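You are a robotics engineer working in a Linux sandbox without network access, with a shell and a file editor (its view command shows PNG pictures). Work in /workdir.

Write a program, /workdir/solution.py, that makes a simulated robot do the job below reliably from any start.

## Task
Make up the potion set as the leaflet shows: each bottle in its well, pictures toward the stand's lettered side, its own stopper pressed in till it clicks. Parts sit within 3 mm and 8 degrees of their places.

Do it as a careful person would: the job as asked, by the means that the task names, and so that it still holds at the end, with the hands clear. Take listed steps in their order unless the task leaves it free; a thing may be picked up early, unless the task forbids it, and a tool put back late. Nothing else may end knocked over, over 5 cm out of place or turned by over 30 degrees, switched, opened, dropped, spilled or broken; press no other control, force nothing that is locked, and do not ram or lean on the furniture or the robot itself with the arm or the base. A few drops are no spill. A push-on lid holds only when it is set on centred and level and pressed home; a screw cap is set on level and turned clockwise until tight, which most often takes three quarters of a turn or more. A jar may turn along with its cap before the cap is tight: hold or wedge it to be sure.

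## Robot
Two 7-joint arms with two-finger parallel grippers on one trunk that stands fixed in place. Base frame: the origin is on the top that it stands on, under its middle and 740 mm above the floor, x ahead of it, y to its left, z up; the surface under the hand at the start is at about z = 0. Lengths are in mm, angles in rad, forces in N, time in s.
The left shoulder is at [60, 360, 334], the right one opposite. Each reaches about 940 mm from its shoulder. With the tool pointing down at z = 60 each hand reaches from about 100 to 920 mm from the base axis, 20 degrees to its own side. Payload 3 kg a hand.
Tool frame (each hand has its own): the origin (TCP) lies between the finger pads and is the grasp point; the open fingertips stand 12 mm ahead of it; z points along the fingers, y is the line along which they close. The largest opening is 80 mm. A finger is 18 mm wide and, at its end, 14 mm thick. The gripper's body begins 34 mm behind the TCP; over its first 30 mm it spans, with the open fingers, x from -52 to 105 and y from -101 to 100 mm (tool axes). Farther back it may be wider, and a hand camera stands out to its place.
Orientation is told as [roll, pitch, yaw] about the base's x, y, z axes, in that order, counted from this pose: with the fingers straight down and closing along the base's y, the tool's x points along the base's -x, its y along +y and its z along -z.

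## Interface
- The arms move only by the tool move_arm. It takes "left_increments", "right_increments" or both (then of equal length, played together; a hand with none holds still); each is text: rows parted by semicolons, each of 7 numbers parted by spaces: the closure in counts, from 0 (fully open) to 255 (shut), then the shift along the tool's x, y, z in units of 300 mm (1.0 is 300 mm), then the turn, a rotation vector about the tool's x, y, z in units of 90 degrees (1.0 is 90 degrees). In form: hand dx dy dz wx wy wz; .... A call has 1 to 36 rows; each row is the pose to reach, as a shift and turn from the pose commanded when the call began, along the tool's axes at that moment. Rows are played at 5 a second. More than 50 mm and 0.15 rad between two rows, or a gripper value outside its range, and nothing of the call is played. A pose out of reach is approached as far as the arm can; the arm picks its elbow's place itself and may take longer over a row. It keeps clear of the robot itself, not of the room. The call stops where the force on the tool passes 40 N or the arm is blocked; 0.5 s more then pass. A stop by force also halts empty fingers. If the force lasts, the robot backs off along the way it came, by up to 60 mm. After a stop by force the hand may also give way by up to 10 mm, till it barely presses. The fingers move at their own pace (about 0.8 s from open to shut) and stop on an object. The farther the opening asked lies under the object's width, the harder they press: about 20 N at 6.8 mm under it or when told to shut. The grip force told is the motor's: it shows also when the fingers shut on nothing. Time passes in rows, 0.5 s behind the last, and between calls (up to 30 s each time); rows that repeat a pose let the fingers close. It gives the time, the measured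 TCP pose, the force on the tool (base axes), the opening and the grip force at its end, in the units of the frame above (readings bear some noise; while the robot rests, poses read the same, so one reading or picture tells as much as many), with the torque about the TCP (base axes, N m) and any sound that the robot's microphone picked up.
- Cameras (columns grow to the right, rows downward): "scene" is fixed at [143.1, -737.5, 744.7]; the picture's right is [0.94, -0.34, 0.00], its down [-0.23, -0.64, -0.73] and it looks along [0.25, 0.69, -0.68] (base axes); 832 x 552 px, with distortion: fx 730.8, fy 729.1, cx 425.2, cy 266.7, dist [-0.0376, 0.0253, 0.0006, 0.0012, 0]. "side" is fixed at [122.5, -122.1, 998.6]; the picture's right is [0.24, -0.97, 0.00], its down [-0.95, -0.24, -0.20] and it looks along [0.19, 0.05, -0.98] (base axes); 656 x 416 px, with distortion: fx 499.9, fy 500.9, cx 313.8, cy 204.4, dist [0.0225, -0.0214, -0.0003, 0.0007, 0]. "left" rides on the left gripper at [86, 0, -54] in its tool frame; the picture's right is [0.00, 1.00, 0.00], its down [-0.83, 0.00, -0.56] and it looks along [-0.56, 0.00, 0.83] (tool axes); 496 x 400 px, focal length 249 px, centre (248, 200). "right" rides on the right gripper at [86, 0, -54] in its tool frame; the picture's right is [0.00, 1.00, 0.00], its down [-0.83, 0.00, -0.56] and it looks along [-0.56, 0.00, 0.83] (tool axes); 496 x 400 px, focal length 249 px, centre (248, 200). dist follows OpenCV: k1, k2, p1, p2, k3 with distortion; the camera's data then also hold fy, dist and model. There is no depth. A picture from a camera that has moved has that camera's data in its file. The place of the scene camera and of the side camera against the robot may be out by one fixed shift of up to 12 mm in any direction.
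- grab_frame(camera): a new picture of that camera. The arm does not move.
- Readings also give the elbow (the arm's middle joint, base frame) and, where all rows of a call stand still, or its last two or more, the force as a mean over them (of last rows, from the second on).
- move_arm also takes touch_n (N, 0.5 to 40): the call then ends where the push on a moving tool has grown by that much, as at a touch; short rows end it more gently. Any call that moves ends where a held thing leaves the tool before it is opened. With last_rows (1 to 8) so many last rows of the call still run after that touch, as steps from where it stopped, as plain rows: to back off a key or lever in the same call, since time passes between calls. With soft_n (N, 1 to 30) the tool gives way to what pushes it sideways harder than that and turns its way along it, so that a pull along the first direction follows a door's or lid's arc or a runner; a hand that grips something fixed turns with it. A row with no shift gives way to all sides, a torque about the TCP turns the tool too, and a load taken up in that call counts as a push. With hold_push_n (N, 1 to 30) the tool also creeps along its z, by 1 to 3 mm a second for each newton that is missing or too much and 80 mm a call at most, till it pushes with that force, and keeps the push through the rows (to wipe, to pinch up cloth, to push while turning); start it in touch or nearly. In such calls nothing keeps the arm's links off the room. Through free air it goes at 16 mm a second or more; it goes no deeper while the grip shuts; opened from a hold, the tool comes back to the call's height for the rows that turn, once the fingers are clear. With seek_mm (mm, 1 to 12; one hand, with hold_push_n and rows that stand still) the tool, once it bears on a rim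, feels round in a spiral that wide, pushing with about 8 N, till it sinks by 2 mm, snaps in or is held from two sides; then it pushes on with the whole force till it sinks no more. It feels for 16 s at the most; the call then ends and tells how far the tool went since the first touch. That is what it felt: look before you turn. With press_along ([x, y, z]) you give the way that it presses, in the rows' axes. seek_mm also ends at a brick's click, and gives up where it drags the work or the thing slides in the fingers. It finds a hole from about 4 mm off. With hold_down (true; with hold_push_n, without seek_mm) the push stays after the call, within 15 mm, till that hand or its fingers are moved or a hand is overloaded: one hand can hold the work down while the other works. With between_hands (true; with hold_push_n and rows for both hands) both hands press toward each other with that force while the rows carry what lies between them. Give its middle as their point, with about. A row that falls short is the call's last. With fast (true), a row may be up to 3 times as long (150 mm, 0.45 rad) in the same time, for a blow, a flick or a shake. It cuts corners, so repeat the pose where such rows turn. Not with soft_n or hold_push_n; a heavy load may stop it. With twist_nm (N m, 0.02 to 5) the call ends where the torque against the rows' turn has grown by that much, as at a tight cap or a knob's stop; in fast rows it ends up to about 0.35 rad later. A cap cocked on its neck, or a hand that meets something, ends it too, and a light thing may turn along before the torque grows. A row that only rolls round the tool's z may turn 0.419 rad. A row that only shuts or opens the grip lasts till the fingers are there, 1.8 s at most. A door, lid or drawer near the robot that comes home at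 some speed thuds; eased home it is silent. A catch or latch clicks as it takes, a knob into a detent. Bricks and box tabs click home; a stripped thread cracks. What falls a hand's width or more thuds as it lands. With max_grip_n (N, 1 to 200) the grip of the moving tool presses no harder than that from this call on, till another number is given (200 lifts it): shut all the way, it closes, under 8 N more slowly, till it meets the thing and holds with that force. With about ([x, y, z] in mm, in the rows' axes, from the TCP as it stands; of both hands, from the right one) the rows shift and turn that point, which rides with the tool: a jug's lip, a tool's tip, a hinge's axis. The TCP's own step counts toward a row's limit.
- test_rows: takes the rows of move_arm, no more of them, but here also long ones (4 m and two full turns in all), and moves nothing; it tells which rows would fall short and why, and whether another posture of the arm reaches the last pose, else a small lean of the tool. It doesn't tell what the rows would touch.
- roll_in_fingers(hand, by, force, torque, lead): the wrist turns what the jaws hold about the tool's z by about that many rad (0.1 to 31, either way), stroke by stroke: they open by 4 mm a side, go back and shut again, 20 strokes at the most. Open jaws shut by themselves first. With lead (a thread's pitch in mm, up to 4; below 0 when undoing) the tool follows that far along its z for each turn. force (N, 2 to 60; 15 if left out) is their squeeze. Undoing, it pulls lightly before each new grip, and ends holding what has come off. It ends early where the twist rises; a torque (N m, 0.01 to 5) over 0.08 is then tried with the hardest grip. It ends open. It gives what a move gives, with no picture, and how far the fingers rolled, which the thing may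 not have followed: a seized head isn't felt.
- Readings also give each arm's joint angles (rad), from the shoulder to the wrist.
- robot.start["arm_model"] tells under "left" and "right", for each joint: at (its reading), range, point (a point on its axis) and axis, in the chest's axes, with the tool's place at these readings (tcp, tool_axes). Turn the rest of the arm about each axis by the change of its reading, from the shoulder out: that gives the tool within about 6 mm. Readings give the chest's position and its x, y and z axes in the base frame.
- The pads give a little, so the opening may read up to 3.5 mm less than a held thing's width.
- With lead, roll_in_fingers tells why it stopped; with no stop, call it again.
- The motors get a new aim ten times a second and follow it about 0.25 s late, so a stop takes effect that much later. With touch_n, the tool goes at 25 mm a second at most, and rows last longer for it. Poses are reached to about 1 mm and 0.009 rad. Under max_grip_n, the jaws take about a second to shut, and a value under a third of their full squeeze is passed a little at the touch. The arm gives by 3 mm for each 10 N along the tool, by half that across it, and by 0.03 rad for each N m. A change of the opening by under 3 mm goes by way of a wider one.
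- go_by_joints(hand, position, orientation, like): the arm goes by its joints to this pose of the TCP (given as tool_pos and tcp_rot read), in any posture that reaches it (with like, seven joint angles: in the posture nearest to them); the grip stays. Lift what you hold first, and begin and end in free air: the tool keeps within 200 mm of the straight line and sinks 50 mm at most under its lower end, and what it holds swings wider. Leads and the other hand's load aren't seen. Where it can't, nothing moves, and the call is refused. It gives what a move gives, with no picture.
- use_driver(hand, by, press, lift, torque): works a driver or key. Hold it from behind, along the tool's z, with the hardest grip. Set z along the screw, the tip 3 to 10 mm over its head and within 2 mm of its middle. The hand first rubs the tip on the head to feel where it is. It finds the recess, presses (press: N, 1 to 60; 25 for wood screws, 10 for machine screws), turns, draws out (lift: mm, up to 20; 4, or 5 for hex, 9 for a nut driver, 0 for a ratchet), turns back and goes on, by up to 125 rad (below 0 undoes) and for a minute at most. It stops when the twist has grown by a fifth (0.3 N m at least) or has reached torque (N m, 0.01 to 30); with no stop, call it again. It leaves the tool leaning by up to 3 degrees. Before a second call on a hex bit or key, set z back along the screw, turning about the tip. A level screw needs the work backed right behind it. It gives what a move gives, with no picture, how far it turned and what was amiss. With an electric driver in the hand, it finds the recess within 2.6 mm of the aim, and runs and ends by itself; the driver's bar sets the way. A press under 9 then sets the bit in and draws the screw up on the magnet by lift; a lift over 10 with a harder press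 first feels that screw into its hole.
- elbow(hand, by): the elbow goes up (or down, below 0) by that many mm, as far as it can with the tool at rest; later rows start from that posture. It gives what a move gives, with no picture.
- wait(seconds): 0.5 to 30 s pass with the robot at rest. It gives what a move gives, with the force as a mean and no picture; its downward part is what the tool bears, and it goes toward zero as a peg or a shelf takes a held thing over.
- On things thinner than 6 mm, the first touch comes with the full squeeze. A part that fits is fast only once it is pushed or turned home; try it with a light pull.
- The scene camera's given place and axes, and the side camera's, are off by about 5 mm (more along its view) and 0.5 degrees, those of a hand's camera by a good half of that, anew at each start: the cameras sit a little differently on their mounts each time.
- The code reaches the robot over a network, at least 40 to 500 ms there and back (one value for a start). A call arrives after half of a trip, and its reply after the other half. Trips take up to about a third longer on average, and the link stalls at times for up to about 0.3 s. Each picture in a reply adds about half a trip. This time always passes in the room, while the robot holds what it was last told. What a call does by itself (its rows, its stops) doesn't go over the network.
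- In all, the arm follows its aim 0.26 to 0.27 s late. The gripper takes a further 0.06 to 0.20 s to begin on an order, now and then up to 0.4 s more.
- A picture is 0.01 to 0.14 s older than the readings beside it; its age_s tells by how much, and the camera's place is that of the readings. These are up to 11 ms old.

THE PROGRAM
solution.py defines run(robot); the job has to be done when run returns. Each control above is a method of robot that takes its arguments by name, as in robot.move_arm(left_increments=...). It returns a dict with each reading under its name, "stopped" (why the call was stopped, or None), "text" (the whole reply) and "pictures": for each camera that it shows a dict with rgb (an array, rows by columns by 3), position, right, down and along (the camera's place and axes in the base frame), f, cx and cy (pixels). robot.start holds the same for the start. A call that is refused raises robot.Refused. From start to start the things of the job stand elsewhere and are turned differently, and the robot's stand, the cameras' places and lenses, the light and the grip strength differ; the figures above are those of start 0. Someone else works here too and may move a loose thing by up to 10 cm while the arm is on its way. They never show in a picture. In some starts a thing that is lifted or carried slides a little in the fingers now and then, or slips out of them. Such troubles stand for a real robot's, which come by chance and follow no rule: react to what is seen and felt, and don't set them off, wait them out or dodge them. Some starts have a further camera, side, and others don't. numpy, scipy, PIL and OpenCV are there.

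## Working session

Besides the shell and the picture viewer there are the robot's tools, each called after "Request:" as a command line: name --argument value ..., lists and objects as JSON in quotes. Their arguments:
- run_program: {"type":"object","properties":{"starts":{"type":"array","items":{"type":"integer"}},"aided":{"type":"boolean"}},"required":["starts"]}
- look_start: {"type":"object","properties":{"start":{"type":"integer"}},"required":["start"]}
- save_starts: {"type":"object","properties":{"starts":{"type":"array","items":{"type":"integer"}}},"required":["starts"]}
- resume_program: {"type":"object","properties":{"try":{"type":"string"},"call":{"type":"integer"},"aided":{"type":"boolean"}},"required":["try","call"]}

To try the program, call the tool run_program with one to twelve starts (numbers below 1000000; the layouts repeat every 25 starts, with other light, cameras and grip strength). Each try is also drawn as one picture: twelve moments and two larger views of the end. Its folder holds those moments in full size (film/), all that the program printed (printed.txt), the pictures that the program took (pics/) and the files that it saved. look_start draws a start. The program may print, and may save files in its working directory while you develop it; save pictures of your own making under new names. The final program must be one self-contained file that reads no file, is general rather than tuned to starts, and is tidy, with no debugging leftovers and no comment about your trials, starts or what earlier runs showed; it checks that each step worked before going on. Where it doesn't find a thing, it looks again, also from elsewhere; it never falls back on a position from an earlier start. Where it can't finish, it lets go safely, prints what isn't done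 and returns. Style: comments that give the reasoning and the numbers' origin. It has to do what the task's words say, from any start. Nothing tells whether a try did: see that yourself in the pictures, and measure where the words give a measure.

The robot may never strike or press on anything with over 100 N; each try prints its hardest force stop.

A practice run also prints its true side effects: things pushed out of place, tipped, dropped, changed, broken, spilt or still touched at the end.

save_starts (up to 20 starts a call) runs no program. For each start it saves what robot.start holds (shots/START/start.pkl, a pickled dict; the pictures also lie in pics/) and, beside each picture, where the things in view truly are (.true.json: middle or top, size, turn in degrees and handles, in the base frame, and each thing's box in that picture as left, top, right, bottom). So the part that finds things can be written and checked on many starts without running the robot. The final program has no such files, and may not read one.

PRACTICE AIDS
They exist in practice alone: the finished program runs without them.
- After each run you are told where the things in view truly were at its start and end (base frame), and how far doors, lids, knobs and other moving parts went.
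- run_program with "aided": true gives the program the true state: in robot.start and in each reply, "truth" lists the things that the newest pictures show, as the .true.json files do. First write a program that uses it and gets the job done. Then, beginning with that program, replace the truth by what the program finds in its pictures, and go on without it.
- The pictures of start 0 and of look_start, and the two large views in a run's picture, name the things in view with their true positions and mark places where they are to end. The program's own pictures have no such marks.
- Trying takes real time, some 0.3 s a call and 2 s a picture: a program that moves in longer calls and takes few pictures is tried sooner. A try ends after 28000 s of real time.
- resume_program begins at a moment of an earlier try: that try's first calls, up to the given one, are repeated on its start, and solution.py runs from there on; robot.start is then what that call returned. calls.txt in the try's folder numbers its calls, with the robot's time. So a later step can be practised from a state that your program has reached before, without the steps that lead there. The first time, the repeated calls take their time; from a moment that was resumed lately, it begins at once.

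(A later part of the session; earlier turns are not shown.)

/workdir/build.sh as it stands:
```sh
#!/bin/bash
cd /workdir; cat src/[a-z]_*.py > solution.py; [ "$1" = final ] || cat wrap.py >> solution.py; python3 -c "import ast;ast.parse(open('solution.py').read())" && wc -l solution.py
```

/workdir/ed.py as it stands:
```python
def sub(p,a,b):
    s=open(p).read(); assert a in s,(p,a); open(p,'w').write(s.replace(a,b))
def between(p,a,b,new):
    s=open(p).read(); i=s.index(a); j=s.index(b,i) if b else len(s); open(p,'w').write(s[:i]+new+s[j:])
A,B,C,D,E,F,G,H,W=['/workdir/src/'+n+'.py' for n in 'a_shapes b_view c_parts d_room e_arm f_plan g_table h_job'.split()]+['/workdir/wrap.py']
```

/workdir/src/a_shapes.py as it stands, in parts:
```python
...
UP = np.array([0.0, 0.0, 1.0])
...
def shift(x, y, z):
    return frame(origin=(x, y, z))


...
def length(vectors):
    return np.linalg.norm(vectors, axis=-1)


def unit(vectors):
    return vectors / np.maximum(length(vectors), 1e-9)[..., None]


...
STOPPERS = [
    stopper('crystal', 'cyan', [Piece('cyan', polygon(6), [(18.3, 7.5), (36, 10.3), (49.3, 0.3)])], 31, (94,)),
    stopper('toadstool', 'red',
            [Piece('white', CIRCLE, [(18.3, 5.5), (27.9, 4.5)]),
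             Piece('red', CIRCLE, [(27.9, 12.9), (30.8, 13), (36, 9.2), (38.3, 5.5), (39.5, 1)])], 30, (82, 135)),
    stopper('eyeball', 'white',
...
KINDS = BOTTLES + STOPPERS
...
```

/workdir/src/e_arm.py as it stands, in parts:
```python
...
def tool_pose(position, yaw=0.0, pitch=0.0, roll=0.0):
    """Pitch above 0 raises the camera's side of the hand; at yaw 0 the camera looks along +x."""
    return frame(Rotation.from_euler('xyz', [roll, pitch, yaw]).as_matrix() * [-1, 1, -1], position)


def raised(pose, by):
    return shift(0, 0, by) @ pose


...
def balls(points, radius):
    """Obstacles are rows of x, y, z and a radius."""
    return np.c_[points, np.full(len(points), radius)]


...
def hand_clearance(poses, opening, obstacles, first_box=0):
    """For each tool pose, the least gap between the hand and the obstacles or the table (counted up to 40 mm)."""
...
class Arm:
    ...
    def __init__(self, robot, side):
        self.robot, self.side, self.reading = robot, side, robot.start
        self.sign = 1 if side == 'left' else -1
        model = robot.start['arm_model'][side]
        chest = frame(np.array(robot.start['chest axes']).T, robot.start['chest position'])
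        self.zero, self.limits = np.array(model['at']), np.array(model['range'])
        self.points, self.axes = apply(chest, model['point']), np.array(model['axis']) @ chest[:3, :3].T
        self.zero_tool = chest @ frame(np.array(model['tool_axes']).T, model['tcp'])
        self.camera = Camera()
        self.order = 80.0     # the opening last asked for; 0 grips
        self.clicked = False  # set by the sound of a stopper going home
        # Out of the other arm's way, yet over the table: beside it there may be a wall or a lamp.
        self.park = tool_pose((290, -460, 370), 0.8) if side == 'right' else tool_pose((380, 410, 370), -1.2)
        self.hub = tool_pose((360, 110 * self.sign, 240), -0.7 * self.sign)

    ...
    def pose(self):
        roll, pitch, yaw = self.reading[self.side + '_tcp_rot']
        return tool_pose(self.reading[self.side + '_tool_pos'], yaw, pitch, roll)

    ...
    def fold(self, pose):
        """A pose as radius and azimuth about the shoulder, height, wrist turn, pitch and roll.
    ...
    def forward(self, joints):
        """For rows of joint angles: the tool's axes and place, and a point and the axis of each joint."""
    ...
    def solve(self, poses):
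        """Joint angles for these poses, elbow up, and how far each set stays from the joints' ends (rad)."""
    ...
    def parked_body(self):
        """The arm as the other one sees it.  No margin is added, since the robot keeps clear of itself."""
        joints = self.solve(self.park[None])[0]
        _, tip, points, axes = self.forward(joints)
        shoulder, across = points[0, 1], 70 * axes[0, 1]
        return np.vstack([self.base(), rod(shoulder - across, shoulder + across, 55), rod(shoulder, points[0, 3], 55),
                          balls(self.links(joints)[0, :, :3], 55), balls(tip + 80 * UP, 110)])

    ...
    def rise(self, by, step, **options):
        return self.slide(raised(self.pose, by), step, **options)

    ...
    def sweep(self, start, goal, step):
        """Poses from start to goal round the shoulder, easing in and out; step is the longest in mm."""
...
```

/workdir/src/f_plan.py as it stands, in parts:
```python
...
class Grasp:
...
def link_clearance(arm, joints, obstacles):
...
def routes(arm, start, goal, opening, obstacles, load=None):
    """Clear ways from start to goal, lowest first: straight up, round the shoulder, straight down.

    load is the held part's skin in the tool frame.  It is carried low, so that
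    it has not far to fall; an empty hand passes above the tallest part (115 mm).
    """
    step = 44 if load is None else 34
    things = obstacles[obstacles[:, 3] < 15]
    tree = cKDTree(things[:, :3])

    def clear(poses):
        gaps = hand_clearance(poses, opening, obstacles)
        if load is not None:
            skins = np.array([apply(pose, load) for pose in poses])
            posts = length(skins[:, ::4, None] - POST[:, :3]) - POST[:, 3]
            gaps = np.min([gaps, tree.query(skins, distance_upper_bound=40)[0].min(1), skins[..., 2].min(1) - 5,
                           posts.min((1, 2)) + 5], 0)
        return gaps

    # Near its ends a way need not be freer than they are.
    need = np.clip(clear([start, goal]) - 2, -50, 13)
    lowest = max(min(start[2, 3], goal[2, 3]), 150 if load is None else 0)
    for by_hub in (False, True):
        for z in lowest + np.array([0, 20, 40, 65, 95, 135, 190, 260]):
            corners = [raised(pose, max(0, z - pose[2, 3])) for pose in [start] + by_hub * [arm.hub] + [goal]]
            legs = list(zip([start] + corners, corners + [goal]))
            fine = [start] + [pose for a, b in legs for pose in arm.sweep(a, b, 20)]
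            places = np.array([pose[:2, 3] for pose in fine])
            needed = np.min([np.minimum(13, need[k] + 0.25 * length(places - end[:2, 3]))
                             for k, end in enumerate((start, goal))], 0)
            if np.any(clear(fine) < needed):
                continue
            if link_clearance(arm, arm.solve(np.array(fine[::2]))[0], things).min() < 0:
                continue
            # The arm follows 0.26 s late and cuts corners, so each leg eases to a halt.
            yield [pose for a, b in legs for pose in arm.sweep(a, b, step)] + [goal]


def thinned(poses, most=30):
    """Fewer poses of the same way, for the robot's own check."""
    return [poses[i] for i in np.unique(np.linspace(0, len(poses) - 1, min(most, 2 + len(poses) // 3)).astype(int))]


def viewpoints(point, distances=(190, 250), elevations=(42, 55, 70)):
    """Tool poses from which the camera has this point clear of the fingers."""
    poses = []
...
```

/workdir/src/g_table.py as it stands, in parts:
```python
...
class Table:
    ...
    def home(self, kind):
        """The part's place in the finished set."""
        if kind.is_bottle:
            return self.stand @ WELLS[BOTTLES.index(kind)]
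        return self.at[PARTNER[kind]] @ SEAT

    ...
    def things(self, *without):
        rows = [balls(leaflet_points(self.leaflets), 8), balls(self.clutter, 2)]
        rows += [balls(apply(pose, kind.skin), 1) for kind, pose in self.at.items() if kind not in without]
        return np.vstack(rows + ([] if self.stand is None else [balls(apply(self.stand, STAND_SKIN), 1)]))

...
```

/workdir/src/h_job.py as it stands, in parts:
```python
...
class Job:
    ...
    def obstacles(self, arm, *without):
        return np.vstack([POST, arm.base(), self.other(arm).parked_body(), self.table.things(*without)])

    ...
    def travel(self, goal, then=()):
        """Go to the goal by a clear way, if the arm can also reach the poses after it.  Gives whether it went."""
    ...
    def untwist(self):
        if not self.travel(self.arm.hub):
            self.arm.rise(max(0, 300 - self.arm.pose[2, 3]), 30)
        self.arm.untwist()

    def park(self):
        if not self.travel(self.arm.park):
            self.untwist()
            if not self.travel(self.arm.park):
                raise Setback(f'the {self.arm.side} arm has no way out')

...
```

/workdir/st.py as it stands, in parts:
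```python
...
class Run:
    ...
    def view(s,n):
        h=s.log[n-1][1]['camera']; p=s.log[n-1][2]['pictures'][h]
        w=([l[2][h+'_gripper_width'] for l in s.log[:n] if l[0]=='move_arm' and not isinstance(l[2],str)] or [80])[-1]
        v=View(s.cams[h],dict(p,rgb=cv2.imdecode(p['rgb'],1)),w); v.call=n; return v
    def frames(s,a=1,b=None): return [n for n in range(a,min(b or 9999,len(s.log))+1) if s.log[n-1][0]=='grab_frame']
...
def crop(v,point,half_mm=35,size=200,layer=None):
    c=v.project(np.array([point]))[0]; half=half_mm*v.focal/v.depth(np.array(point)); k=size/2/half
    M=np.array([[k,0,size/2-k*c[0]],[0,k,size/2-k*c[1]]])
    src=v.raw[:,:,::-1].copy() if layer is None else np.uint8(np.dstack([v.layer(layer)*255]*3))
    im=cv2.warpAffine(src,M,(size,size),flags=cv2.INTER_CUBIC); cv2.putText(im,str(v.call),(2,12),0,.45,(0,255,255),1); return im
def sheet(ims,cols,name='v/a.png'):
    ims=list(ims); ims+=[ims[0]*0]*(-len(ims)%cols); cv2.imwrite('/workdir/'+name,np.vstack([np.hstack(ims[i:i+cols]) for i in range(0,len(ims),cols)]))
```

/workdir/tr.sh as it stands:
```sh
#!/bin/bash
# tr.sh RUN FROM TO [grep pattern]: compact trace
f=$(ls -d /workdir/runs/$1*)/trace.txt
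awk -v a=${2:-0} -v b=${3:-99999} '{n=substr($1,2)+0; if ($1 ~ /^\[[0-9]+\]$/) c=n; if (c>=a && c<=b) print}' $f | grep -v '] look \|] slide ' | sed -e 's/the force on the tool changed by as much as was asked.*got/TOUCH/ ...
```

View /workdir/v/a.png

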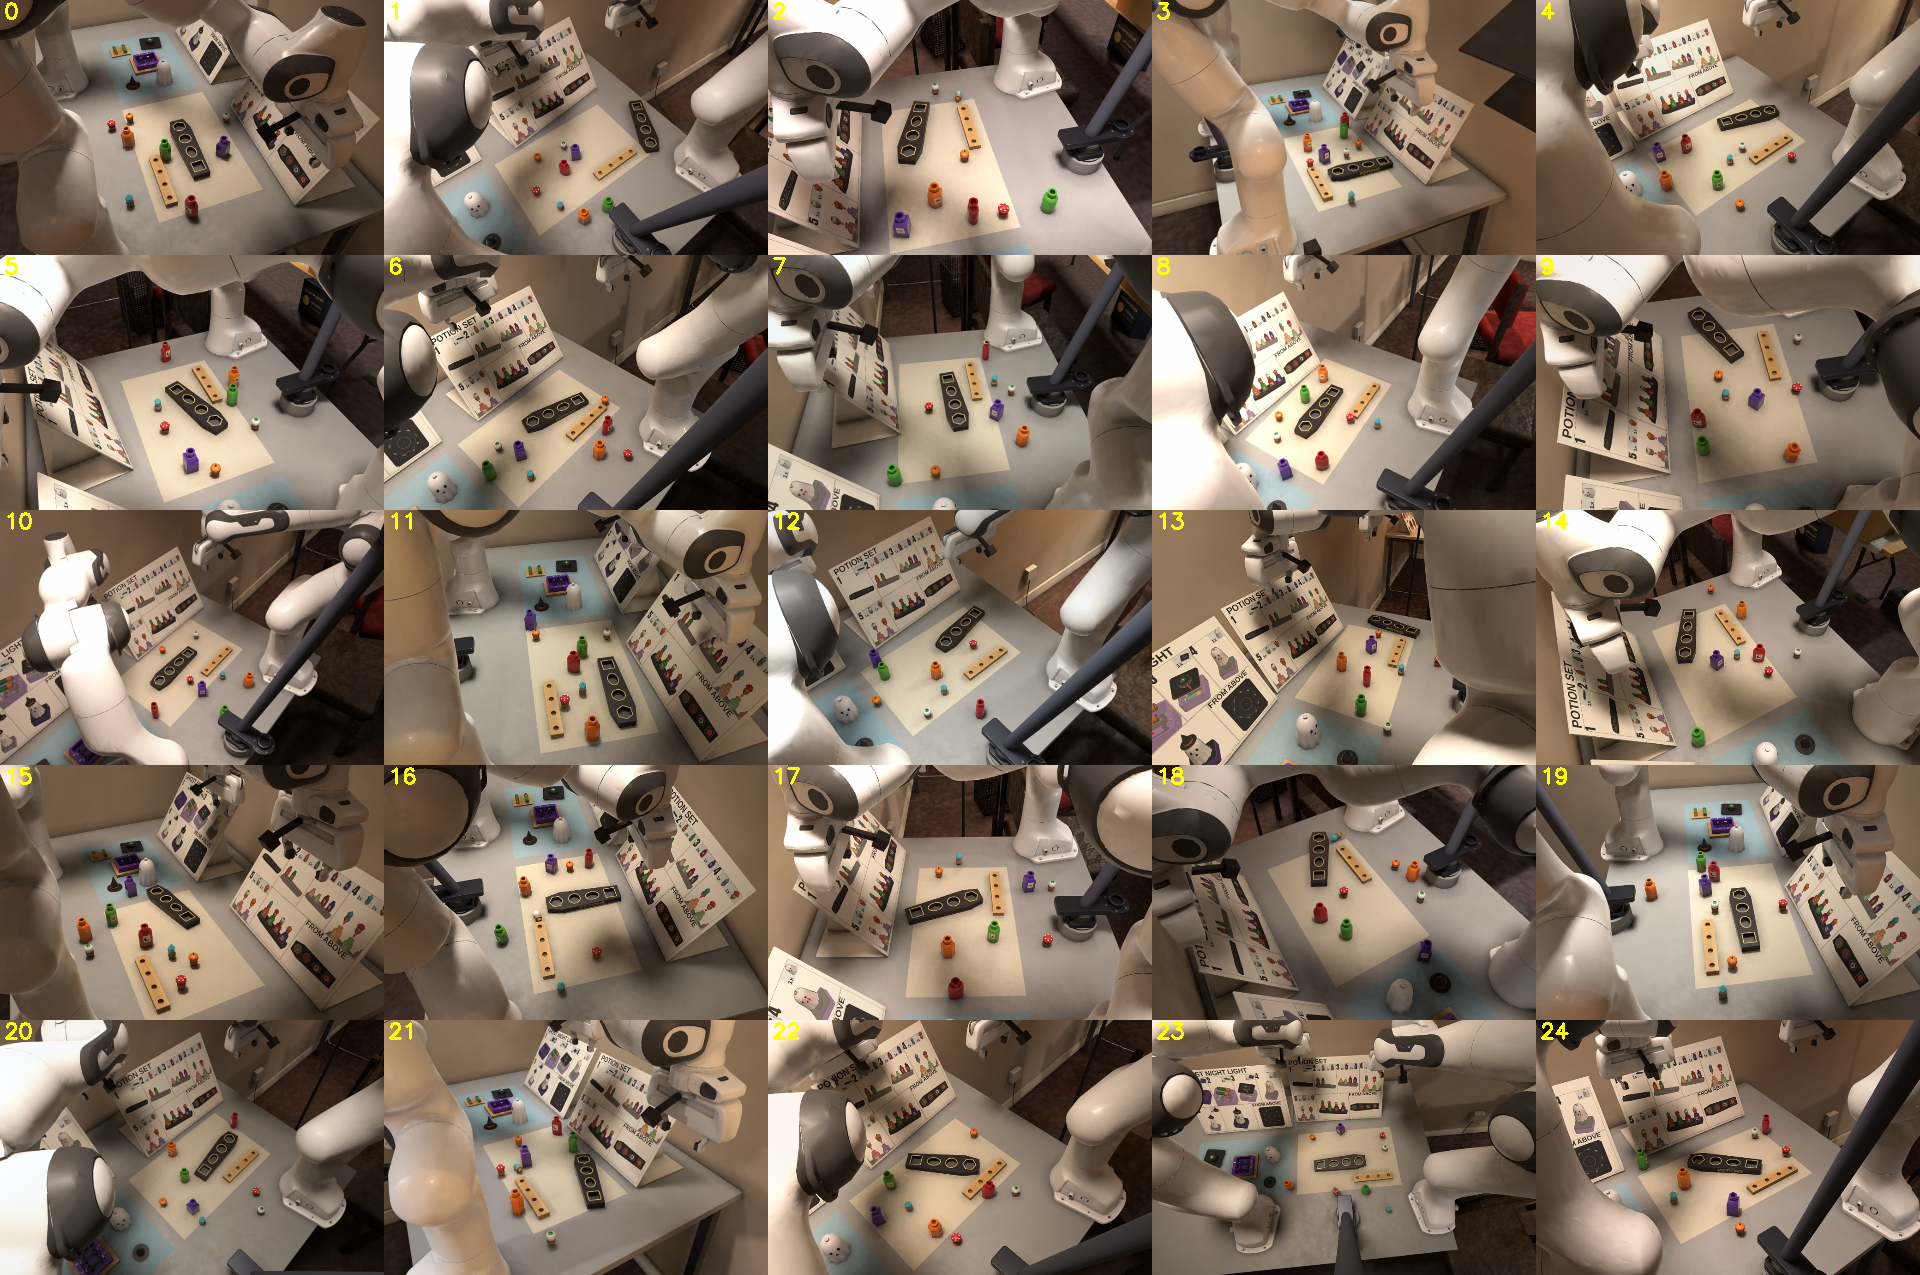

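```bash
cd /workdir && cat > t25.py <<'E'
exec(open('st.py').read())
r=Run('016_start1')
for n,ki in ((177,1),(216,2)):
    job=r.job(n); arm=job.arms[0]; job.arm=arm; arm.reading=r.log[n-1][2]; tb=job.table; k=KINDS[ki]
    tb.at[k]=tb.home(k); tb.seated.add(k)
    ob=job.obstacles(arm); print(arm.pose[:3,3],arm.fold(arm.pose),arm.fold(arm.hub),arm.fold(arm.park))
    for goal in (arm.hub,arm.park):
        print(len(list(routes(arm,arm.pose,goal,42,ob))))
        for z in (150,190,245):
            a=raised(arm.pose,z-arm.pose[2,3]); b=raised(goal,max(0,z-goal[2,3]))
            w=[arm.pose]+arm.sweep(arm.pose,a,20)+arm.sweep(a,b,20)
            print(z,np.round(hand_clearance(np.array(w),42,ob)).astype(int)[:24], np.round(link_clearance(arm,arm.solve(np.array(w[::2]))[0],ob[ob[:,3]<15])).min())
            print('  other',np.round(hand_clearance(np.array(w),42,job.arms[1].parked_body())).astype(int)[:24])
print(job.arms[1].parked_body().round())
E
python3 t25.py
```

```text
[ 242.3 -301.4  104.2] [685.99  -1.3  104.2   -1.8    0.    -0.  ] [390.53  -0.69 240.    -0.01   0.     0.  ] [324.     0.16 370.    -1.36   0.     0.  ]
0
150 [19 24 26 18 13 11 14 21 30 37 40 40 40 40 40 40 40 40 40 40 40 40 40 40] 69.0
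  other [27 27 26 18 13 11 14 21 30 37 40 40 40 40 40 40 40 40 40 40 40 40 40 40]
190 [19 24 25 16  8  3  1  0  4 12 23 31 37 40 40 40 40 40 40 40 40 40 40 40] 69.0
  other [27 27 25 16  8  3  1  0  4 12 23 31 37 40 40 40 40 40 40 40 40 40 40 40]
245 [19 25 25 15  8  3  0  0  0 -3 -6 -5 -2  3  8 14 23 34 40 40 40 40 40 40] 69.0
  other [27 27 25 15  8  3  0  0  0 -3 -6 -5 -2  3  8 14 23 34 40 40 40 40 40 40]
0
150 [19 24 26 18 13 11 14 20 29 37 40 40 40 40 40 40 40 40 40 40 40 40 40 40] 69.0
  other [27 27 26 18 13 11 14 20 29 37 40 40 40 40 40 40 40 40 40 40 40 40 40 40]
190 [19 24 25 16  8  3  1  0  4 12 22 32 40 40 40 40 40 40 40 40 40 40 40 40] 69.0
  other [27 27 25 16  8  3  1  0  4 12 22 32 40 40 40 40 40 40 40 40 40 40 40 40]
245 [19 25 25 15  8  3  0  0  0 -3 -6 -6 -5 -1  3 10 21 35 40 40 40 40 40 40] 69.0
  other [27 27 25 15  8  3  0  0  0 -3 -6 -6 -5 -1  3 10 21 35 40 40 40 40 40 40]
[ 293.8 -329.2  104.2] [727.71  -1.24 104.2   -2.38  -0.18  -0.  ] [390.53  -0.69 240.    -0.01   0.     0.  ] [324.     0.16 370.    -1.36   0.     0.  ]
0
150 [ 11   7  -2 -13 -20 -23 -20 -13  -3   8  18  27  37  40  40  40  40  40  40  40  40  40  40  40] 68.0
  other [ 11   7  -2 -13 -20 -23 -20 -13  -3   8  18  27  37  40  40  40  40  40  40  40  40  40  40  40]
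190 [ 11   6  -3 -16 -27 -36 -40 -42 -37 -27 -14  -1  11  23  33  40  40  40  40  40  40  40  40  40] 68.0
  other [ 11   6  -3 -16 -27 -36 -40 -42 -37 -27 -14  -1  11  23  33  40  40  40  40  40  40  40  40  40]
245 [ 11   6  -3 -16 -28 -36 -42 -43 -43 -43 -43 -38 -28 -15  -6  -3   2   8  17  26  37  40  40  40] 68.0
  other [ 11   6  -3 -16 -28 -36 -42 -43 -43 -43 -43 -38 -28 -15  -6  -3   2   8  17  26  37  40  40  40]
0
150 [ 11   7  -2 -13 -20 -23 -19 -10   5  20  35  40  40  40  40  40  40  40  40  40  37  30  24  18] 59.0
  other [ 11   7  -2 -13 -20 -23 -19 -10   5  20  35  40  40  40  40  40  40  40  40  40  40  40  40  40]
190 [ 11   6  -3 -16 -27 -36 -40 -42 -35 -23  -4  15  32  40  40  40  40  40  40  40  40  40  40  40] 68.0
  other [ 11   6  -3 -16 -27 -36 -40 -42 -35 -23  -4  15  32  40  40  40  40  40  40  40  40  40  40  40]
245 [ 11   6  -3 -16 -28 -36 -42 -43 -43 -43 -43 -36 -23 -10  -7   0  11  24  39  40  40  40  40  40] 68.0
  other [ 11   6  -3 -16 -28 -36 -42 -43 -43 -43 -43 -36 -23 -10  -7   0  11  24  39  40  40  40  40  40]
[[  60. -360.    0.   85.]
 [  60. -360.   42.   85.]
 [  60. -360.   84.   85.]
 [  60. -360.  125.   85.]
 [  60. -360.  167.   85.]
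 [  60. -360.  209.   85.]
 [  60. -360.  250.   85.]
 [  60. -360.  292.   85.]
 [  60. -360.  334.   85.]
 [  -0. -360.    0.  100.]
 [  -0. -360.   35.  100.]
 [  -0. -360.   70.  100.]
 [  31. -424.  334.   55.]
 [  41. -403.  334.   55.]
 [  50. -381.  334.   55.]
 [  60. -360.  334.   55.]
 [  70. -339.  334.   55.]
 [  79. -318.  334.   55.]
 [  89. -296.  334.   55.]
 [  60. -360.  334.   55.]
 [  43. -352.  353.   55.]
 [  25. -344.  373.   55.]
 [   8. -336.  392.   55.]
 [ -10. -328.  411.   55.]
 [ -27. -320.  431.   55.]
 [ -44. -312.  450.   55.]
 [ -62. -304.  469.   55.]
 [ -79. -296.  489.   55.]
 [ -97. -288.  508.   55.]
 [-114. -280.  527.   55.]
 [-131. -272.  547.   55.]
 [-149. -264.  566.   55.]
 [-149. -264.  566.   55.]
 [ -41. -312.  569.   55.]
 [  48. -352.  572.   55.]
 [ 138. -392.  575.   55.]
 [ 210. -424.  577.   55.]
 [ 290. -460.  470.   55.]
 [ 290. -460.  450.  110.]]
```

```bash
cd /workdir && python3 - <<'E'
exec(open('ed.py').read())
sub(E, '''        # Out of the other arm's way, yet over the table: beside it there may be a wall or a lamp.
        self.park = tool_pose((290, -460, 370), 0.8) if side == 'right' else tool_pose((380, 410, 370), -1.2)
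''', '''        # High enough for the other arm to work underneath, and over the table: beside it there may be a wall or a lamp.
        self.park = tool_pose((300, 420 * self.sign, 570), -0.8 * self.sign)
''')
sub(E, '''        """The arm as the other one sees it.  No margin is added, since the robot keeps clear of itself."""
''', '''        """The parked arm as the other one sees it; the last ball holds the hand with its camera."""
''')
sub(E, "balls(tip + 80 * UP, 110)", "balls(tip + 80 * UP, 130)")
between(F, "    lowest = max(min(start", "def thinned", '''    lowest = max(min(start[2, 3], goal[2, 3]), 150 if load is None else 0)

    def inward(pose):
        """From a tight place the hand first draws back toward the hub, and turns only then."""
        return shift(*70 * unit((arm.hub - pose)[:3, 3] * [1, 1, 0])) @ pose

    for via in ([], [inward(start)], [inward(goal)], [arm.hub], [inward(start), arm.hub, inward(goal)]):
        for z in lowest + np.array([0, 20, 40, 65, 95, 135, 190, 260]):
            corners = [raised(pose, max(0, z - pose[2, 3])) for pose in [start] + via + [goal]]
            legs = list(zip([start] + corners, corners + [goal]))
            fine = [start] + [pose for a, b in legs for pose in arm.sweep(a, b, 20)]
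            places = np.array([pose[:2, 3] for pose in fine])
            needed = np.min([np.minimum(13, need[k] + 0.25 * length(places - end[:2, 3]))
                             for k, end in enumerate((start, goal))], 0)
            if np.any(clear(fine) < needed):
                continue
            gaps = link_clearance(arm, arm.solve(np.array(fine[::2] + [goal]))[0], obstacles)
            if gaps.min() < min(0, gaps[0] - 3, gaps[-1] - 3):
                continue
            # The arm follows 0.26 s late and cuts corners, so each leg eases to a halt.
            yield [pose for a, b in legs for pose in arm.sweep(a, b, step)] + [goal]


''')
sub(F, '''    things = obstacles[obstacles[:, 3] < 15]
    tree = cKDTree(things[:, :3])
''', '''    tree = cKDTree(obstacles[obstacles[:, 3] < 15, :3])  # the things on the table, without the robot's own parts
''')
sub(H, '''        if not self.travel(self.arm.hub):
            self.arm.rise(max(0, 300 - self.arm.pose[2, 3]), 30)
        self.arm.untwist()
''', '''        """Going by the joints swings the hand about, so it begins at the hub or above the leaflets."""
        arm = self.arm
        if self.travel(arm.hub) or self.travel(raised(arm.pose, max(0, 320 - arm.pose[2, 3]))):
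            arm.untwist()
''')
E
python3 t25.py | grep -v "^ \[\|^\[\[" | cut -c1-150; python3 - <<'E'
exec(open('/workdir/st.py').read())
r=Run('016_start1'); job=r.job(177)
for a in job.arms:
    j,s=a.solve(a.park[None]); print(j,s,a.forward(j)[2].round())
E
sed -n '/^def run/,$p' src/h_job.py
```

```text
[ 242.3 -301.4  104.2] [685.99  -1.3  104.2   -1.8    0.    -0.  ] [390.53  -0.69 240.    -0.01   0.     0.  ] [247.51   0.25 570.    -1.05   0.     0
25
150 [19 24 27 27 27 27 31 40 40 40 40 40 40 40 40 40 40 40 40 40 40 40 40 40] 69.0
  other [27 27 27 27 27 27 31 40 40 40 40 40 40 40 40 40 40 40 40 40 40 40 40 40]
190 [19 24 27 27 27 27 27 27 31 40 40 40 40 40 40 40 40 40 40 40 40 40 40 40] 69.0
  other [27 27 27 27 27 27 27 27 31 40 40 40 40 40 40 40 40 40 40 40 40 40 40 40]
245 [19 25 27 27 27 27 27 27 27 28 29 33 40 40 40 40 40 40 40 40 40 40 40 40] 69.0
  other [27 27 27 27 27 27 27 27 27 28 29 33 40 40 40 40 40 40 40 40 40 40 40 40]
25
150 [19 24 27 27 27 27 33 40 40 40 40 40 40 40 40 40 40 40 40 40 40 40 40 40] 69.0
  other [27 27 27 27 27 27 33 40 40 40 40 40 40 40 40 40 40 40 40 40 40 40 40 40]
190 [19 24 27 27 27 27 27 27 33 40 40 40 40 40 40 40 40 40 40 40 40 40 40 40] 69.0
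  other [27 27 27 27 27 27 27 27 33 40 40 40 40 40 40 40 40 40 40 40 40 40 40 40]
245 [19 25 27 27 27 27 27 27 27 28 29 35 40 40 40 40 40 40 40 40 40 40 40 40] 69.0
  other [27 27 27 27 27 27 27 27 27 28 29 35 40 40 40 40 40 40 40 40 40 40 40 40]
[ 293.8 -329.2  104.2] [727.71  -1.24 104.2   -2.38  -0.18  -0.  ] [390.53  -0.69 240.    -0.01   0.     0.  ] [247.51   0.25 570.    -1.05   0.     0
25
150 [19 24 33 40 40 40 40 40 40 40 40 40 40 40 40 40 40 40 40 40 40 40 40 40] 68.0
  other [40 40 40 40 40 40 40 40 40 40 40 40 40 40 40 40 40 40 40 40 40 40 40 40]
190 [19 24 35 40 40 40 40 40 40 40 40 40 40 40 40 40 40 40 40 40 40 40 40 40] 68.0
  other [40 40 40 40 40 40 40 40 40 40 40 40 40 40 40 40 40 40 40 40 40 40 40 40]
245 [19 24 35 40 40 40 40 40 40 35 30 30 32 34 38 40 40 40 40 40 40 40 40 40] 68.0
  other [40 40 40 40 40 40 40 40 40 35 30 30 32 34 38 40 40 40 40 40 40 40 40 40]
25
150 [19 24 33 40 40 40 40 40 40 40 40 40 40 40 40 40 40 40 40 40 40 40 40 40] 68.0
  other [40 40 40 40 40 40 40 40 40 40 40 40 40 40 40 40 40 40 40 40 40 40 40 40]
190 [19 24 35 40 40 40 40 40 40 40 40 40 40 40 40 40 40 40 40 40 40 40 40 40] 68.0
  other [40 40 40 40 40 40 40 40 40 40 40 40 40 40 40 40 40 40 40 40 40 40 40 40]
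245 [19 24 35 40 40 40 40 40 40 35 30 29 27 27 30 34 40 40 40 40 40 40 40 40] 68.0
  other [40 40 40 40 40 40 40 40 40 35 30 29 27 27 30 34 40 40 40 40 40 40 40 40]
[[-0.31 -0.88  0.03  2.19  0.02  1.83 -1.08]] [0.85] [[[  60.  360.  334.]
  [  60.  360.  334.]
  [-172.  286.  535.]
  [-121.  300.  599.]
  [ 215.  396.  777.]
  [ 215.  396.  777.]
  [ 300.  420.  670.]]]
[[-0.26 -0.88  0.01  2.19  0.01  1.83 -1.06]] [0.85] [[[  60. -360.  334.]
  [  60. -360.  334.]
  [-175. -297.  536.]
  [-124. -310.  599.]
  [ 215. -398.  777.]
  [ 215. -398.  777.]
  [ 300. -420.  670.]]]
def run(robot):
    job = Job(robot)
    for arm in job.arms:  # both hands begin over the table; they first rise above everything on it
        arm.rise(max(0, 370 - arm.pose[2, 3]), 35)
    job.use(job.arms[0])
    job.finish()
```

```bash
cd /workdir && ./build.sh
```

```text
1924 solution.py
```

Request:
run_program --starts '[16,18,21,23,9]' --aided true

```text
start 16: the program ran to its end; ended at 1260 s after 619 calls; force stops 0; side effects: none; picture: runs/017_start16/film.png
truly, at the start (base frame, mm): potion stand middle [357.0, -43.0, 10.0], turned -1.0 degrees; round potion bottle middle [103.0, -127.0, 35.0], turned -44.0 degrees; square potion bottle middle [284.0, 104.0, 35.0], turned -36.0 degrees; six-sided potion bottle middle [188.0, 28.0, 35.0], turned 165.0 degrees; oval potion bottle middle [410.0, 100.0, 35.0], turned -127.0 degrees; toadstool stopper middle [347.0, -234.0, 20.0], turned -171.0 degrees; pumpkin stopper middle [343.0, 92.0, 21.0], turned -20.0 degrees; crystal stopper middle [236.0, -308.0, 25.0], turned 79.0 degrees; eyeball stopper middle [210.0, -74.0, 10.0], turned 14.0 degrees; leaflet middle [615.0, -84.0, 133.0], turned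 -88.0 degrees; leaflet middle [595.0, 383.0, 133.0], turned -90.0 degrees; ghost shade middle [346.0, 253.0, 48.0], turned -100.0 degrees; night light base middle [311.0, 383.0, 15.0], turned -90.0 degrees; witch hat middle [231.0, 268.0, 23.0], turned -90.0 degrees
truly, at the end (base frame, mm): potion stand middle [357.0, -41.0, 10.0], turned -1.0 degrees; round potion bottle middle [329.0, -41.0, 39.0], turned 0.0 degrees; square potion bottle middle [441.0, -42.0, 39.0], turned -1.0 degrees; six-sided potion bottle middle [273.0, -40.0, 39.0], turned 0.0 degrees; oval potion bottle middle [385.0, -42.0, 39.0], turned 1.0 degrees; toadstool stopper middle [329.0, -41.0, 85.0], turned -170.0 degrees; pumpkin stopper middle [441.0, -42.0, 86.0], turned -20.0 degrees; crystal stopper middle [273.0, -40.0, 90.0], turned 87.0 degrees; eyeball stopper middle [210.0, -74.0, 10.0], turned 14.0 degrees
Setback: there is no way to take the eyeball stopper.
Setback: there is no way to take the eyeball stopper.
Setback: there is no way to take the eyeball stopper.
Setback: there is no way to take the eyeball stopper.
Setback: there is no way to take the eyeball stopper.
Setback: there is no way to take the eyeball stopper.
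Not in place: eyeball stopper.
calls 619 real 1219 s

start 18: the program ran to its end; ended at 1248 s after 654 calls; force stops 0; side effects: none; picture: runs/017_start18/film.png
truly, at the start (base frame, mm): potion stand middle [293.0, -258.0, 10.0], turned 63.0 degrees; round potion bottle middle [361.0, 36.0, 35.0], turned -17.0 degrees; square potion bottle middle [223.0, 189.0, 35.0], turned 140.0 degrees; six-sided potion bottle middle [86.0, -40.0, 35.0], turned -102.0 degrees; oval potion bottle middle [396.0, -45.0, 35.0], turned -23.0 degrees; toadstool stopper middle [299.0, -86.0, 20.0], turned 8.0 degrees; pumpkin stopper middle [106.0, -99.0, 21.0], turned 17.0 degrees; crystal stopper middle [199.0, -316.0, 10.0], turned -73.0 degrees; eyeball stopper middle [117.0, 41.0, 20.0], turned 105.0 degrees; leaflet middle [629.0, -97.0, 133.0], turned -91.0 degrees; leaflet middle [595.0, 383.0, 133.0], turned -90.0 degrees
truly, at the end (base frame, mm): potion stand middle [294.0, -256.0, 10.0], turned 62.0 degrees; round potion bottle middle [281.0, -280.0, 39.0], turned 62.0 degrees; square potion bottle middle [333.0, -182.0, 39.0], turned 61.0 degrees; six-sided potion bottle middle [272.0, 135.0, 16.0], turned 84.0 degrees; oval potion bottle middle [307.0, -231.0, 39.0], turned 61.0 degrees; toadstool stopper middle [281.0, -280.0, 85.0], turned 11.0 degrees; pumpkin stopper middle [333.0, -182.0, 86.0], turned 19.0 degrees; crystal stopper middle [199.0, -316.0, 10.0], turned -73.0 degrees; eyeball stopper middle [307.0, -231.0, 85.0], turned 106.0 degrees
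Setback: the six-sided bottle slipped from the fingers.
Setback: the six-sided bottle is not to be seen.
Setback: the six-sided bottle is not where it was.
Setback: there is no way to take the six-sided bottle.
Setback: the six-sided bottle is not where it was.
Setback: there is no way to take the six-sided bottle.
Setback: there is no way to carry the toadstool stopper.
Not in place: six-sided bottle, crystal stopper.
calls 654 real 1280 s

start 21: the program ran to its end; ended at 672 s after 405 calls; force stops 0; side effects: none; picture: runs/017_start21/film.png
truly, at the start (base frame, mm): potion stand middle [436.0, -200.0, 10.0], turned -111.0 degrees; round potion bottle middle [477.0, -38.0, 35.0], turned -133.0 degrees; square potion bottle middle [308.0, -32.0, 35.0], turned 78.0 degrees; six-sided potion bottle middle [211.0, -209.0, 35.0], turned -95.0 degrees; oval potion bottle middle [478.0, 88.0, 35.0], turned -54.0 degrees; toadstool stopper middle [222.0, -43.0, 20.0], turned 102.0 degrees; pumpkin stopper middle [328.0, 83.0, 21.0], turned -151.0 degrees; crystal stopper middle [274.0, -43.0, 10.0], turned -86.0 degrees; eyeball stopper middle [240.0, -350.0, 20.0], turned 85.0 degrees; leaflet middle [634.0, -89.0, 133.0], turned -90.0 degrees; ghost shade middle [396.0, 253.0, 48.0], turned -100.0 degrees; leaflet middle [645.0, 383.0, 133.0], turned -90.0 degrees
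truly, at the end (base frame, mm): potion stand middle [436.0, -201.0, 10.0], turned -111.0 degrees; round potion bottle middle [446.0, -175.0, 39.0], turned -110.0 degrees; square potion bottle middle [405.0, -280.0, 39.0], turned -111.0 degrees; six-sided potion bottle middle [466.0, -123.0, 39.0], turned -112.0 degrees; oval potion bottle middle [425.0, -227.0, 39.0], turned -111.0 degrees; toadstool stopper middle [446.0, -175.0, 85.0], turned -178.0 degrees; pumpkin stopper middle [405.0, -280.0, 86.0], turned -157.0 degrees; crystal stopper middle [466.0, -123.0, 90.0], turned -89.0 degrees; eyeball stopper middle [425.0, -227.0, 85.0], turned 95.0 degrees
Setback: the toadstool stopper is not where it was.
The potion set is made up.
calls 405 real 728 s

start 23: the program ran to its end; ended at 1030 s after 609 calls; force stops 0; side effects: none; picture: runs/017_start23/film.png
truly, at the start (base frame, mm): potion stand middle [236.0, 6.0, 10.0], turned 91.0 degrees; round potion bottle middle [104.0, -89.0, 35.0], turned 134.0 degrees; square potion bottle middle [399.0, -10.0, 35.0], turned -139.0 degrees; six-sided potion bottle middle [151.0, 225.0, 35.0], turned 121.0 degrees; oval potion bottle middle [104.0, 32.0, 35.0], turned 18.0 degrees; toadstool stopper middle [351.0, -202.0, 20.0], turned -111.0 degrees; pumpkin stopper middle [373.0, 125.0, 21.0], turned 55.0 degrees; crystal stopper middle [17.0, -172.0, 25.0], turned -137.0 degrees; eyeball stopper middle [286.0, -202.0, 20.0], turned 56.0 degrees; leaflet middle [562.0, -11.0, 133.0], turned -92.0 degrees; leaflet middle [545.0, 433.0, 133.0], turned -90.0 degrees; ghost shade middle [296.0, 303.0, 48.0], turned -100.0 degrees
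truly, at the end (base frame, mm): potion stand middle [233.0, 4.0, 10.0], turned 91.0 degrees; round potion bottle middle [234.0, -24.0, 39.0], turned 87.0 degrees; square potion bottle middle [232.0, 88.0, 39.0], turned 91.0 degrees; six-sided potion bottle middle [235.0, -80.0, 39.0], turned 91.0 degrees; oval potion bottle middle [233.0, 32.0, 39.0], turned 90.0 degrees; toadstool stopper middle [234.0, -24.0, 85.0], turned -115.0 degrees; pumpkin stopper middle [232.0, 88.0, 86.0], turned 56.0 degrees; crystal stopper middle [17.0, -172.0, 25.0], turned -137.0 degrees; eyeball stopper middle [233.0, 32.0, 85.0], turned 53.0 degrees
Setback: there is no way to take the crystal stopper.
Setback: there is no way to take the crystal stopper.
Setback: there is no way to take the crystal stopper.
Setback: there is no way to take the crystal stopper.
Setback: there is no way to take the crystal stopper.
Setback: there is no way to take the crystal stopper.
Not in place: crystal stopper.
calls 609 real 1655 s

start 9: the program ran to its end; ended at 479 s after 306 calls; force stops 0; side effects: none; picture: runs/017_start9/film.png
truly, at the start (base frame, mm): potion stand middle [304.0, -236.0, 10.0], turned 117.0 degrees; round potion bottle middle [383.0, 120.0, 35.0], turned -20.0 degrees; square potion bottle middle [231.0, 18.0, 35.0], turned 43.0 degrees; six-sided potion bottle middle [178.0, 173.0, 35.0], turned -11.0 degrees; oval potion bottle middle [385.0, 48.0, 35.0], turned 161.0 degrees; toadstool stopper middle [117.0, 0.0, 20.0], turned -122.0 degrees; pumpkin stopper middle [315.0, -76.0, 21.0], turned -10.0 degrees; crystal stopper middle [306.0, -15.0, 25.0], turned 87.0 degrees; eyeball stopper middle [67.0, -165.0, 20.0], turned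 156.0 degrees; leaflet middle [562.0, -45.0, 133.0], turned -91.0 degrees; ghost shade middle [296.0, 303.0, 48.0], turned -100.0 degrees
truly, at the end (base frame, mm): potion stand middle [302.0, -237.0, 10.0], turned 117.0 degrees; round potion bottle middle [315.0, -261.0, 39.0], turned 115.0 degrees; square potion bottle middle [264.0, -162.0, 39.0], turned 117.0 degrees; six-sided potion bottle middle [340.0, -312.0, 39.0], turned 117.0 degrees; oval potion bottle middle [290.0, -212.0, 39.0], turned 117.0 degrees; toadstool stopper middle [315.0, -261.0, 85.0], turned -128.0 degrees; pumpkin stopper middle [264.0, -162.0, 86.0], turned -13.0 degrees; crystal stopper middle [340.0, -312.0, 90.0], turned 89.0 degrees; eyeball stopper middle [290.0, -212.0, 85.0], turned 154.0 degrees
The potion set is made up.
calls 306 real 599 s
```

```bash
cd /workdir && W=170 ./tr.sh 017_start16 0 9999 'bring|approach|SETB|search_pro|test' | sed -n 1,45p; python3 - <<'E'
exec(open('/workdir/st.py').read())
r=Run('017_start16'); k=STOPPERS[2]
n=max(c for c in r.states if len(r.states[c]['seated'])==6); n0=min(c for c in r.states if len(r.states[c]['seated'])==6); print(n0,n)
sheet([crop(r.view(f),[210,-74,10],70,400) for f in r.frames(n0,n0+16)][:4],4)
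E
```

```text
[67] == bring six-sided bottle (state saved)
[70] approach six-sided bottle left cost 2.0 final True width 32 height 41 lean -10 goal [272.6 -40.89 4. ] yaw -1.0 tilt 0.0
[100] == bring round bottle (state saved)
[111] approach round bottle left cost 0.7 final True width 32 height 41 lean 0 goal [329.1 -42.04 4. ] yaw -0.9 tilt 0.0
[137] == bring oval bottle (state saved)
[142] approach oval bottle left cost 1.1 final True width 25 height 41 lean 0 goal [385.12 -42.83 4. ] yaw -0.8 tilt 0.0
[170] == bring square bottle (state saved)
[173] approach square bottle left cost 1.6 final True width 30 height 41 lean 20 goal [440.34 -43.02 4. ] yaw -0.7 tilt 0.0
[203] == bring crystal stopper (state saved)
[206] approach crystal stopper left cost 2.9 final True width 20 height 14 lean 0 goal [272.29 -42.3 65. ] yaw 0.0 tilt 0.0
[227] == bring toadstool stopper (state saved)
[234] approach toadstool stopper left cost 0.7 final True width 26 height 30 lean 0 goal [327.66 -42.07 65. ] yaw 0.7 tilt 0.0
[255] == bring eyeball stopper (state saved)
[263] search_propped eyeball stopper None score 0.00
[267] search_propped eyeball stopper [213.9 -93.32 9. ] yaw 49.6 tilt 87.3 score 0.45
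[275] search_propped eyeball stopper [213.78 -93.24 9.66] yaw 111.1 tilt 88.1 score 0.47
[275] SETBACK there is no way to take the eyeball stopper
[311] == bring eyeball stopper (state saved)
[323] search_propped eyeball stopper None score 0.00
[327] search_propped eyeball stopper [214.37 -93.59 10.08] yaw 175.0 tilt 89.1 score 0.34
[331] search_propped eyeball stopper [ 165.61 -172.62 116.8 ] yaw -77.3 tilt 87.6 score 0.16
[331] SETBACK there is no way to take the eyeball stopper
[367] == bring eyeball stopper (state saved)
[375] search_propped eyeball stopper [214.18 -92.58 9.44] yaw 111.9 tilt 86.6 score 0.31
[379] search_propped eyeball stopper [213.71 -93.07 10.45] yaw -149.5 tilt 91.7 score 0.39
[383] search_propped eyeball stopper [213.92 -93.46 10.5 ] yaw 9.6 tilt 90.2 score 0.41
[383] SETBACK there is no way to take the eyeball stopper
[423] == bring eyeball stopper (state saved)
[431] search_propped eyeball stopper [ 180.22 -180.08 84.05] yaw 119.8 tilt 144.9 score 0.15
[438] search_propped eyeball stopper [ 224.46 -258.62 92.34] yaw -27.9 tilt 131.2 score 0.16
[442] search_propped eyeball stopper [ 233.08 -241.65 128.27] yaw -91.2 tilt 138.5 score 0.09
[448] search_propped eyeball stopper [ 99.16 -241.26 71.96] yaw -149.9 tilt 61.7 score 0.26
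[448] SETBACK there is no way to take the eyeball stopper
[484] == bring eyeball stopper (state saved)
[492] search_propped eyeball stopper None score 0.00
[496] search_propped eyeball stopper [214.25 -93.57 9.96] yaw 95.8 tilt 89.9 score 0.35
[500] search_propped eyeball stopper [ 161.74 -172.34 118.89] yaw 122.4 tilt 98.0 score 0.16
[500] SETBACK there is no way to take the eyeball stopper
[536] == bring eyeball stopper (state saved)
[544] search_propped eyeball stopper [215.24 -91.57 8.99] yaw 133.5 tilt 81.2 score 0.29
[548] search_propped eyeball stopper [213.63 -93.32 11.12] yaw -84.5 tilt 92.6 score 0.42
[552] search_propped eyeball stopper [214.01 -93.49 10.87] yaw -2.2 tilt 91.3 score 0.41
[552] SETBACK there is no way to take the eyeball stopper
[592] == bring pumpkin stopper (state saved)
[595] approach pumpkin stopper right cost 1.2 final True width 25 height 26 lean 0 goal [441.39 -41.93 65. ] yaw -0.0 tilt 0.0
255 592
```

View /workdir/v/a.png

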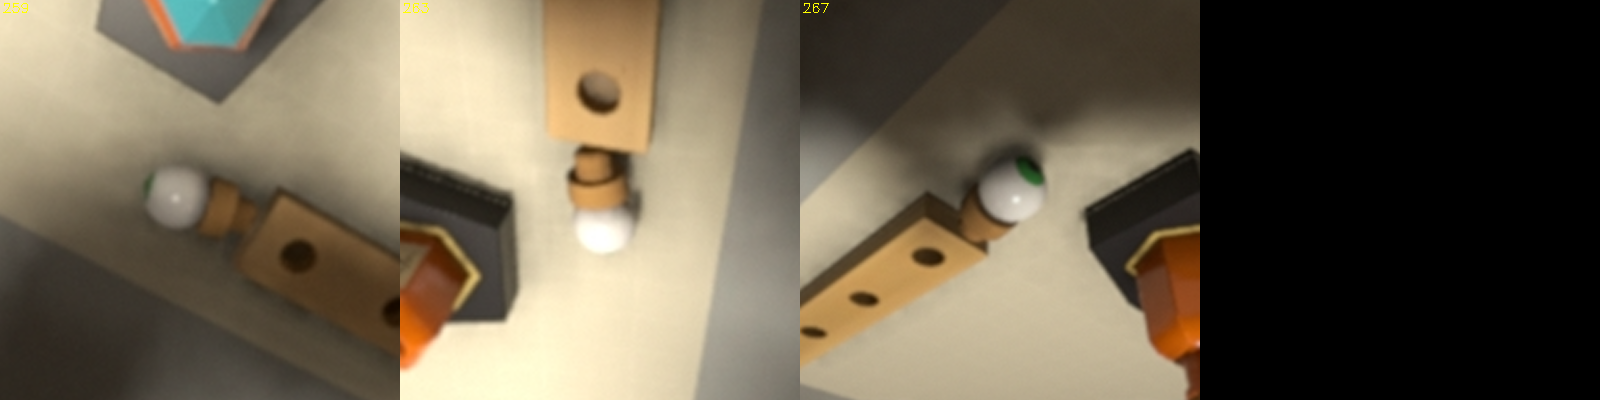

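```bash
cd /workdir && W=260 ./tr.sh 017_start23 0 9999 'bring|approach|SETB|test|joints' | sed -n 1,50p
```

```text
[67] == bring six-sided bottle (state saved)
[77] approach six-sided bottle right cost 1.4 final True width 32 height 41 lean -20 goal [237.14 -78.63 4. ] yaw 91.3 tilt 0.0
[103] == bring round bottle (state saved)
[109] approach round bottle left cost 0.9 final True width 32 height 41 lean 0 goal [235.24 -21.72 4. ] yaw 91.4 tilt 0.0
[135] == bring oval bottle (state saved)
[138] approach oval bottle left cost 5.6 final True width 25 height 41 lean -30 goal [233.91 34.62 4. ] yaw 90.8 tilt 0.0
[164] == bring square bottle (state saved)
[170] approach square bottle right cost 1.3 final True width 30 height 41 lean 0 goal [231.75 88.37 4. ] yaw 90.7 tilt 0.0
[198] joints [ 0.31 -0.37 0.39 2.69 0.19 0.8 -0.15] [0.318, -0.368, 0.391, 2.695, 0.194, 0.798, -0.148] t 279.2 None
[202] == bring crystal stopper (state saved)
[202] SETBACK there is no way to take the crystal stopper
[238] == bring crystal stopper (state saved)
[239] test left hand would fall short: row 7 (row 7: the arm would meet the robot's body; short by 36.0 mm and 0.105 rad; another posture of the arm reaches the last pose)
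[240] test left hand would fall short: row 7, 8 (row 7: the arm would meet the robot's body; short by 34.0 mm and 0.087 rad; another posture of the arm reaches the last pose)
[241] test left hand would fall short: row 7, 8 (row 7: the arm would meet the robot's body; short by 23.0 mm and 0.07 rad; another posture of the arm reaches the last pose)
[242] test left hand would fall short: row 7, 8 (row 7: the arm would meet the robot's body; short by 24.0 mm and 0.035 rad; another posture of the arm reaches the last pose)
[250] joints [ 0.62 -0.34 0.08 2.69 0.04 0.79 -0.03] [0.602, -0.342, 0.096, 2.693, 0.045, 0.791, -0.037] t 374.0 None
[254] SETBACK there is no way to take the crystal stopper
[259] joints [ 0.62 -0.34 0.08 2.69 0.04 0.79 -0.03] [0.606, -0.344, 0.094, 2.695, 0.037, 0.789, -0.028] t 421.8 None
[294] == bring crystal stopper (state saved)
[304] test left hand would fall short: row 11 (row 11: the arm would meet the robot's body; short by 21.0 mm and 0.07 rad; another posture of the arm reaches the last pose)
[305] test left hand would fall short: row 11 (row 11: the arm would meet the robot's body; short by 10.0 mm and 0.035 rad; another posture of the arm reaches the last pose)
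[306] test left hand would fall short: row 11, 12 (row 11: the arm would meet the robot's body; short by 24.0 mm and 0.035 rad; another posture of the arm reaches the last pose)
[312] SETBACK there is no way to take the crystal stopper
[317] joints [ 0.62 -0.34 0.08 2.69 0.04 0.79 -0.03] [0.609, -0.342, 0.091, 2.697, 0.04, 0.785, -0.035] t 533.8 None
[352] == bring crystal stopper (state saved)
[362] test left hand would fall short: row 11 (row 11: the arm would meet the robot's body; short by 20.0 mm and 0.07 rad; another posture of the arm reaches the last pose)
[363] test left hand would fall short: row 11 (row 11: the arm would meet the robot's body; short by 9.0 mm and 0.035 rad; another posture of the arm reaches the last pose)
[364] test left hand would fall short: row 11, 12 (row 11: the arm would meet the robot's body; short by 25.0 mm and 0.035 rad; another posture of the arm reaches the last pose)
[370] SETBACK there is no way to take the crystal stopper
[375] joints [ 0.62 -0.34 0.08 2.69 0.04 0.79 -0.03] [0.604, -0.342, 0.094, 2.695, 0.047, 0.791, -0.04] t 646.4 None
[410] == bring crystal stopper (state saved)
[420] test left hand would fall short: row 11 (row 11: the arm would meet the robot's body; short by 26.0 mm and 0.087 rad; another posture of the arm reaches the last pose)
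[421] test left hand would fall short: row 11 (row 11: the arm would meet the robot's body; short by 10.0 mm and 0.035 rad; another posture of the arm reaches the last pose)
[422] test left hand would fall short: row 11, 12 (row 11: the arm would meet the robot's body; short by 24.0 mm and 0.035 rad; another posture of the arm reaches the last pose)
[428] SETBACK there is no way to take the crystal stopper
[433] joints [ 0.62 -0.34 0.08 2.69 0.04 0.79 -0.03] [0.606, -0.344, 0.094, 2.697, 0.04, 0.785, -0.033] t 758.2 None
[468] == bring crystal stopper (state saved)
[478] test left hand would fall short: row 11 (row 11: the arm would meet the robot's body; short by 21.0 mm and 0.07 rad; another posture of the arm reaches the last pose)
[479] test left hand would fall short: row 11 (row 11: the arm would meet the robot's body; short by 6.0 mm and 0.017 rad; another posture of the arm reaches the last pose)
[480] test left hand would fall short: row 11, 12 (row 11: the arm would meet the robot's body; short by 19.0 mm and 0.017 rad; another posture of the arm reaches the last pose)
[486] SETBACK there is no way to take the crystal stopper
[491] joints [ 0.62 -0.34 0.08 2.69 0.04 0.79 -0.03] [0.611, -0.344, 0.087, 2.698, 0.042, 0.784, -0.035] t 865.4 None
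[526] == bring toadstool stopper (state saved)
[529] approach toadstool stopper right cost 1.6 final True width 26 height 30 lean -20 goal [232.47 -25.35 65. ] yaw -4.3 tilt 0.0
[552] == bring eyeball stopper (state saved)
[558] approach eyeball stopper left cost 1.2 final True width 23 height 28.4 lean -10 goal [233. 32.38 65. ] yaw -1.2 tilt 0.0
[579] == bring pumpkin stopper (state saved)
[585] approach pumpkin stopper right cost 1.2 final True width 25 height 26 lean 0 goal [231.55 88.51 65. ] yaw 0.3 tilt 0.0
```

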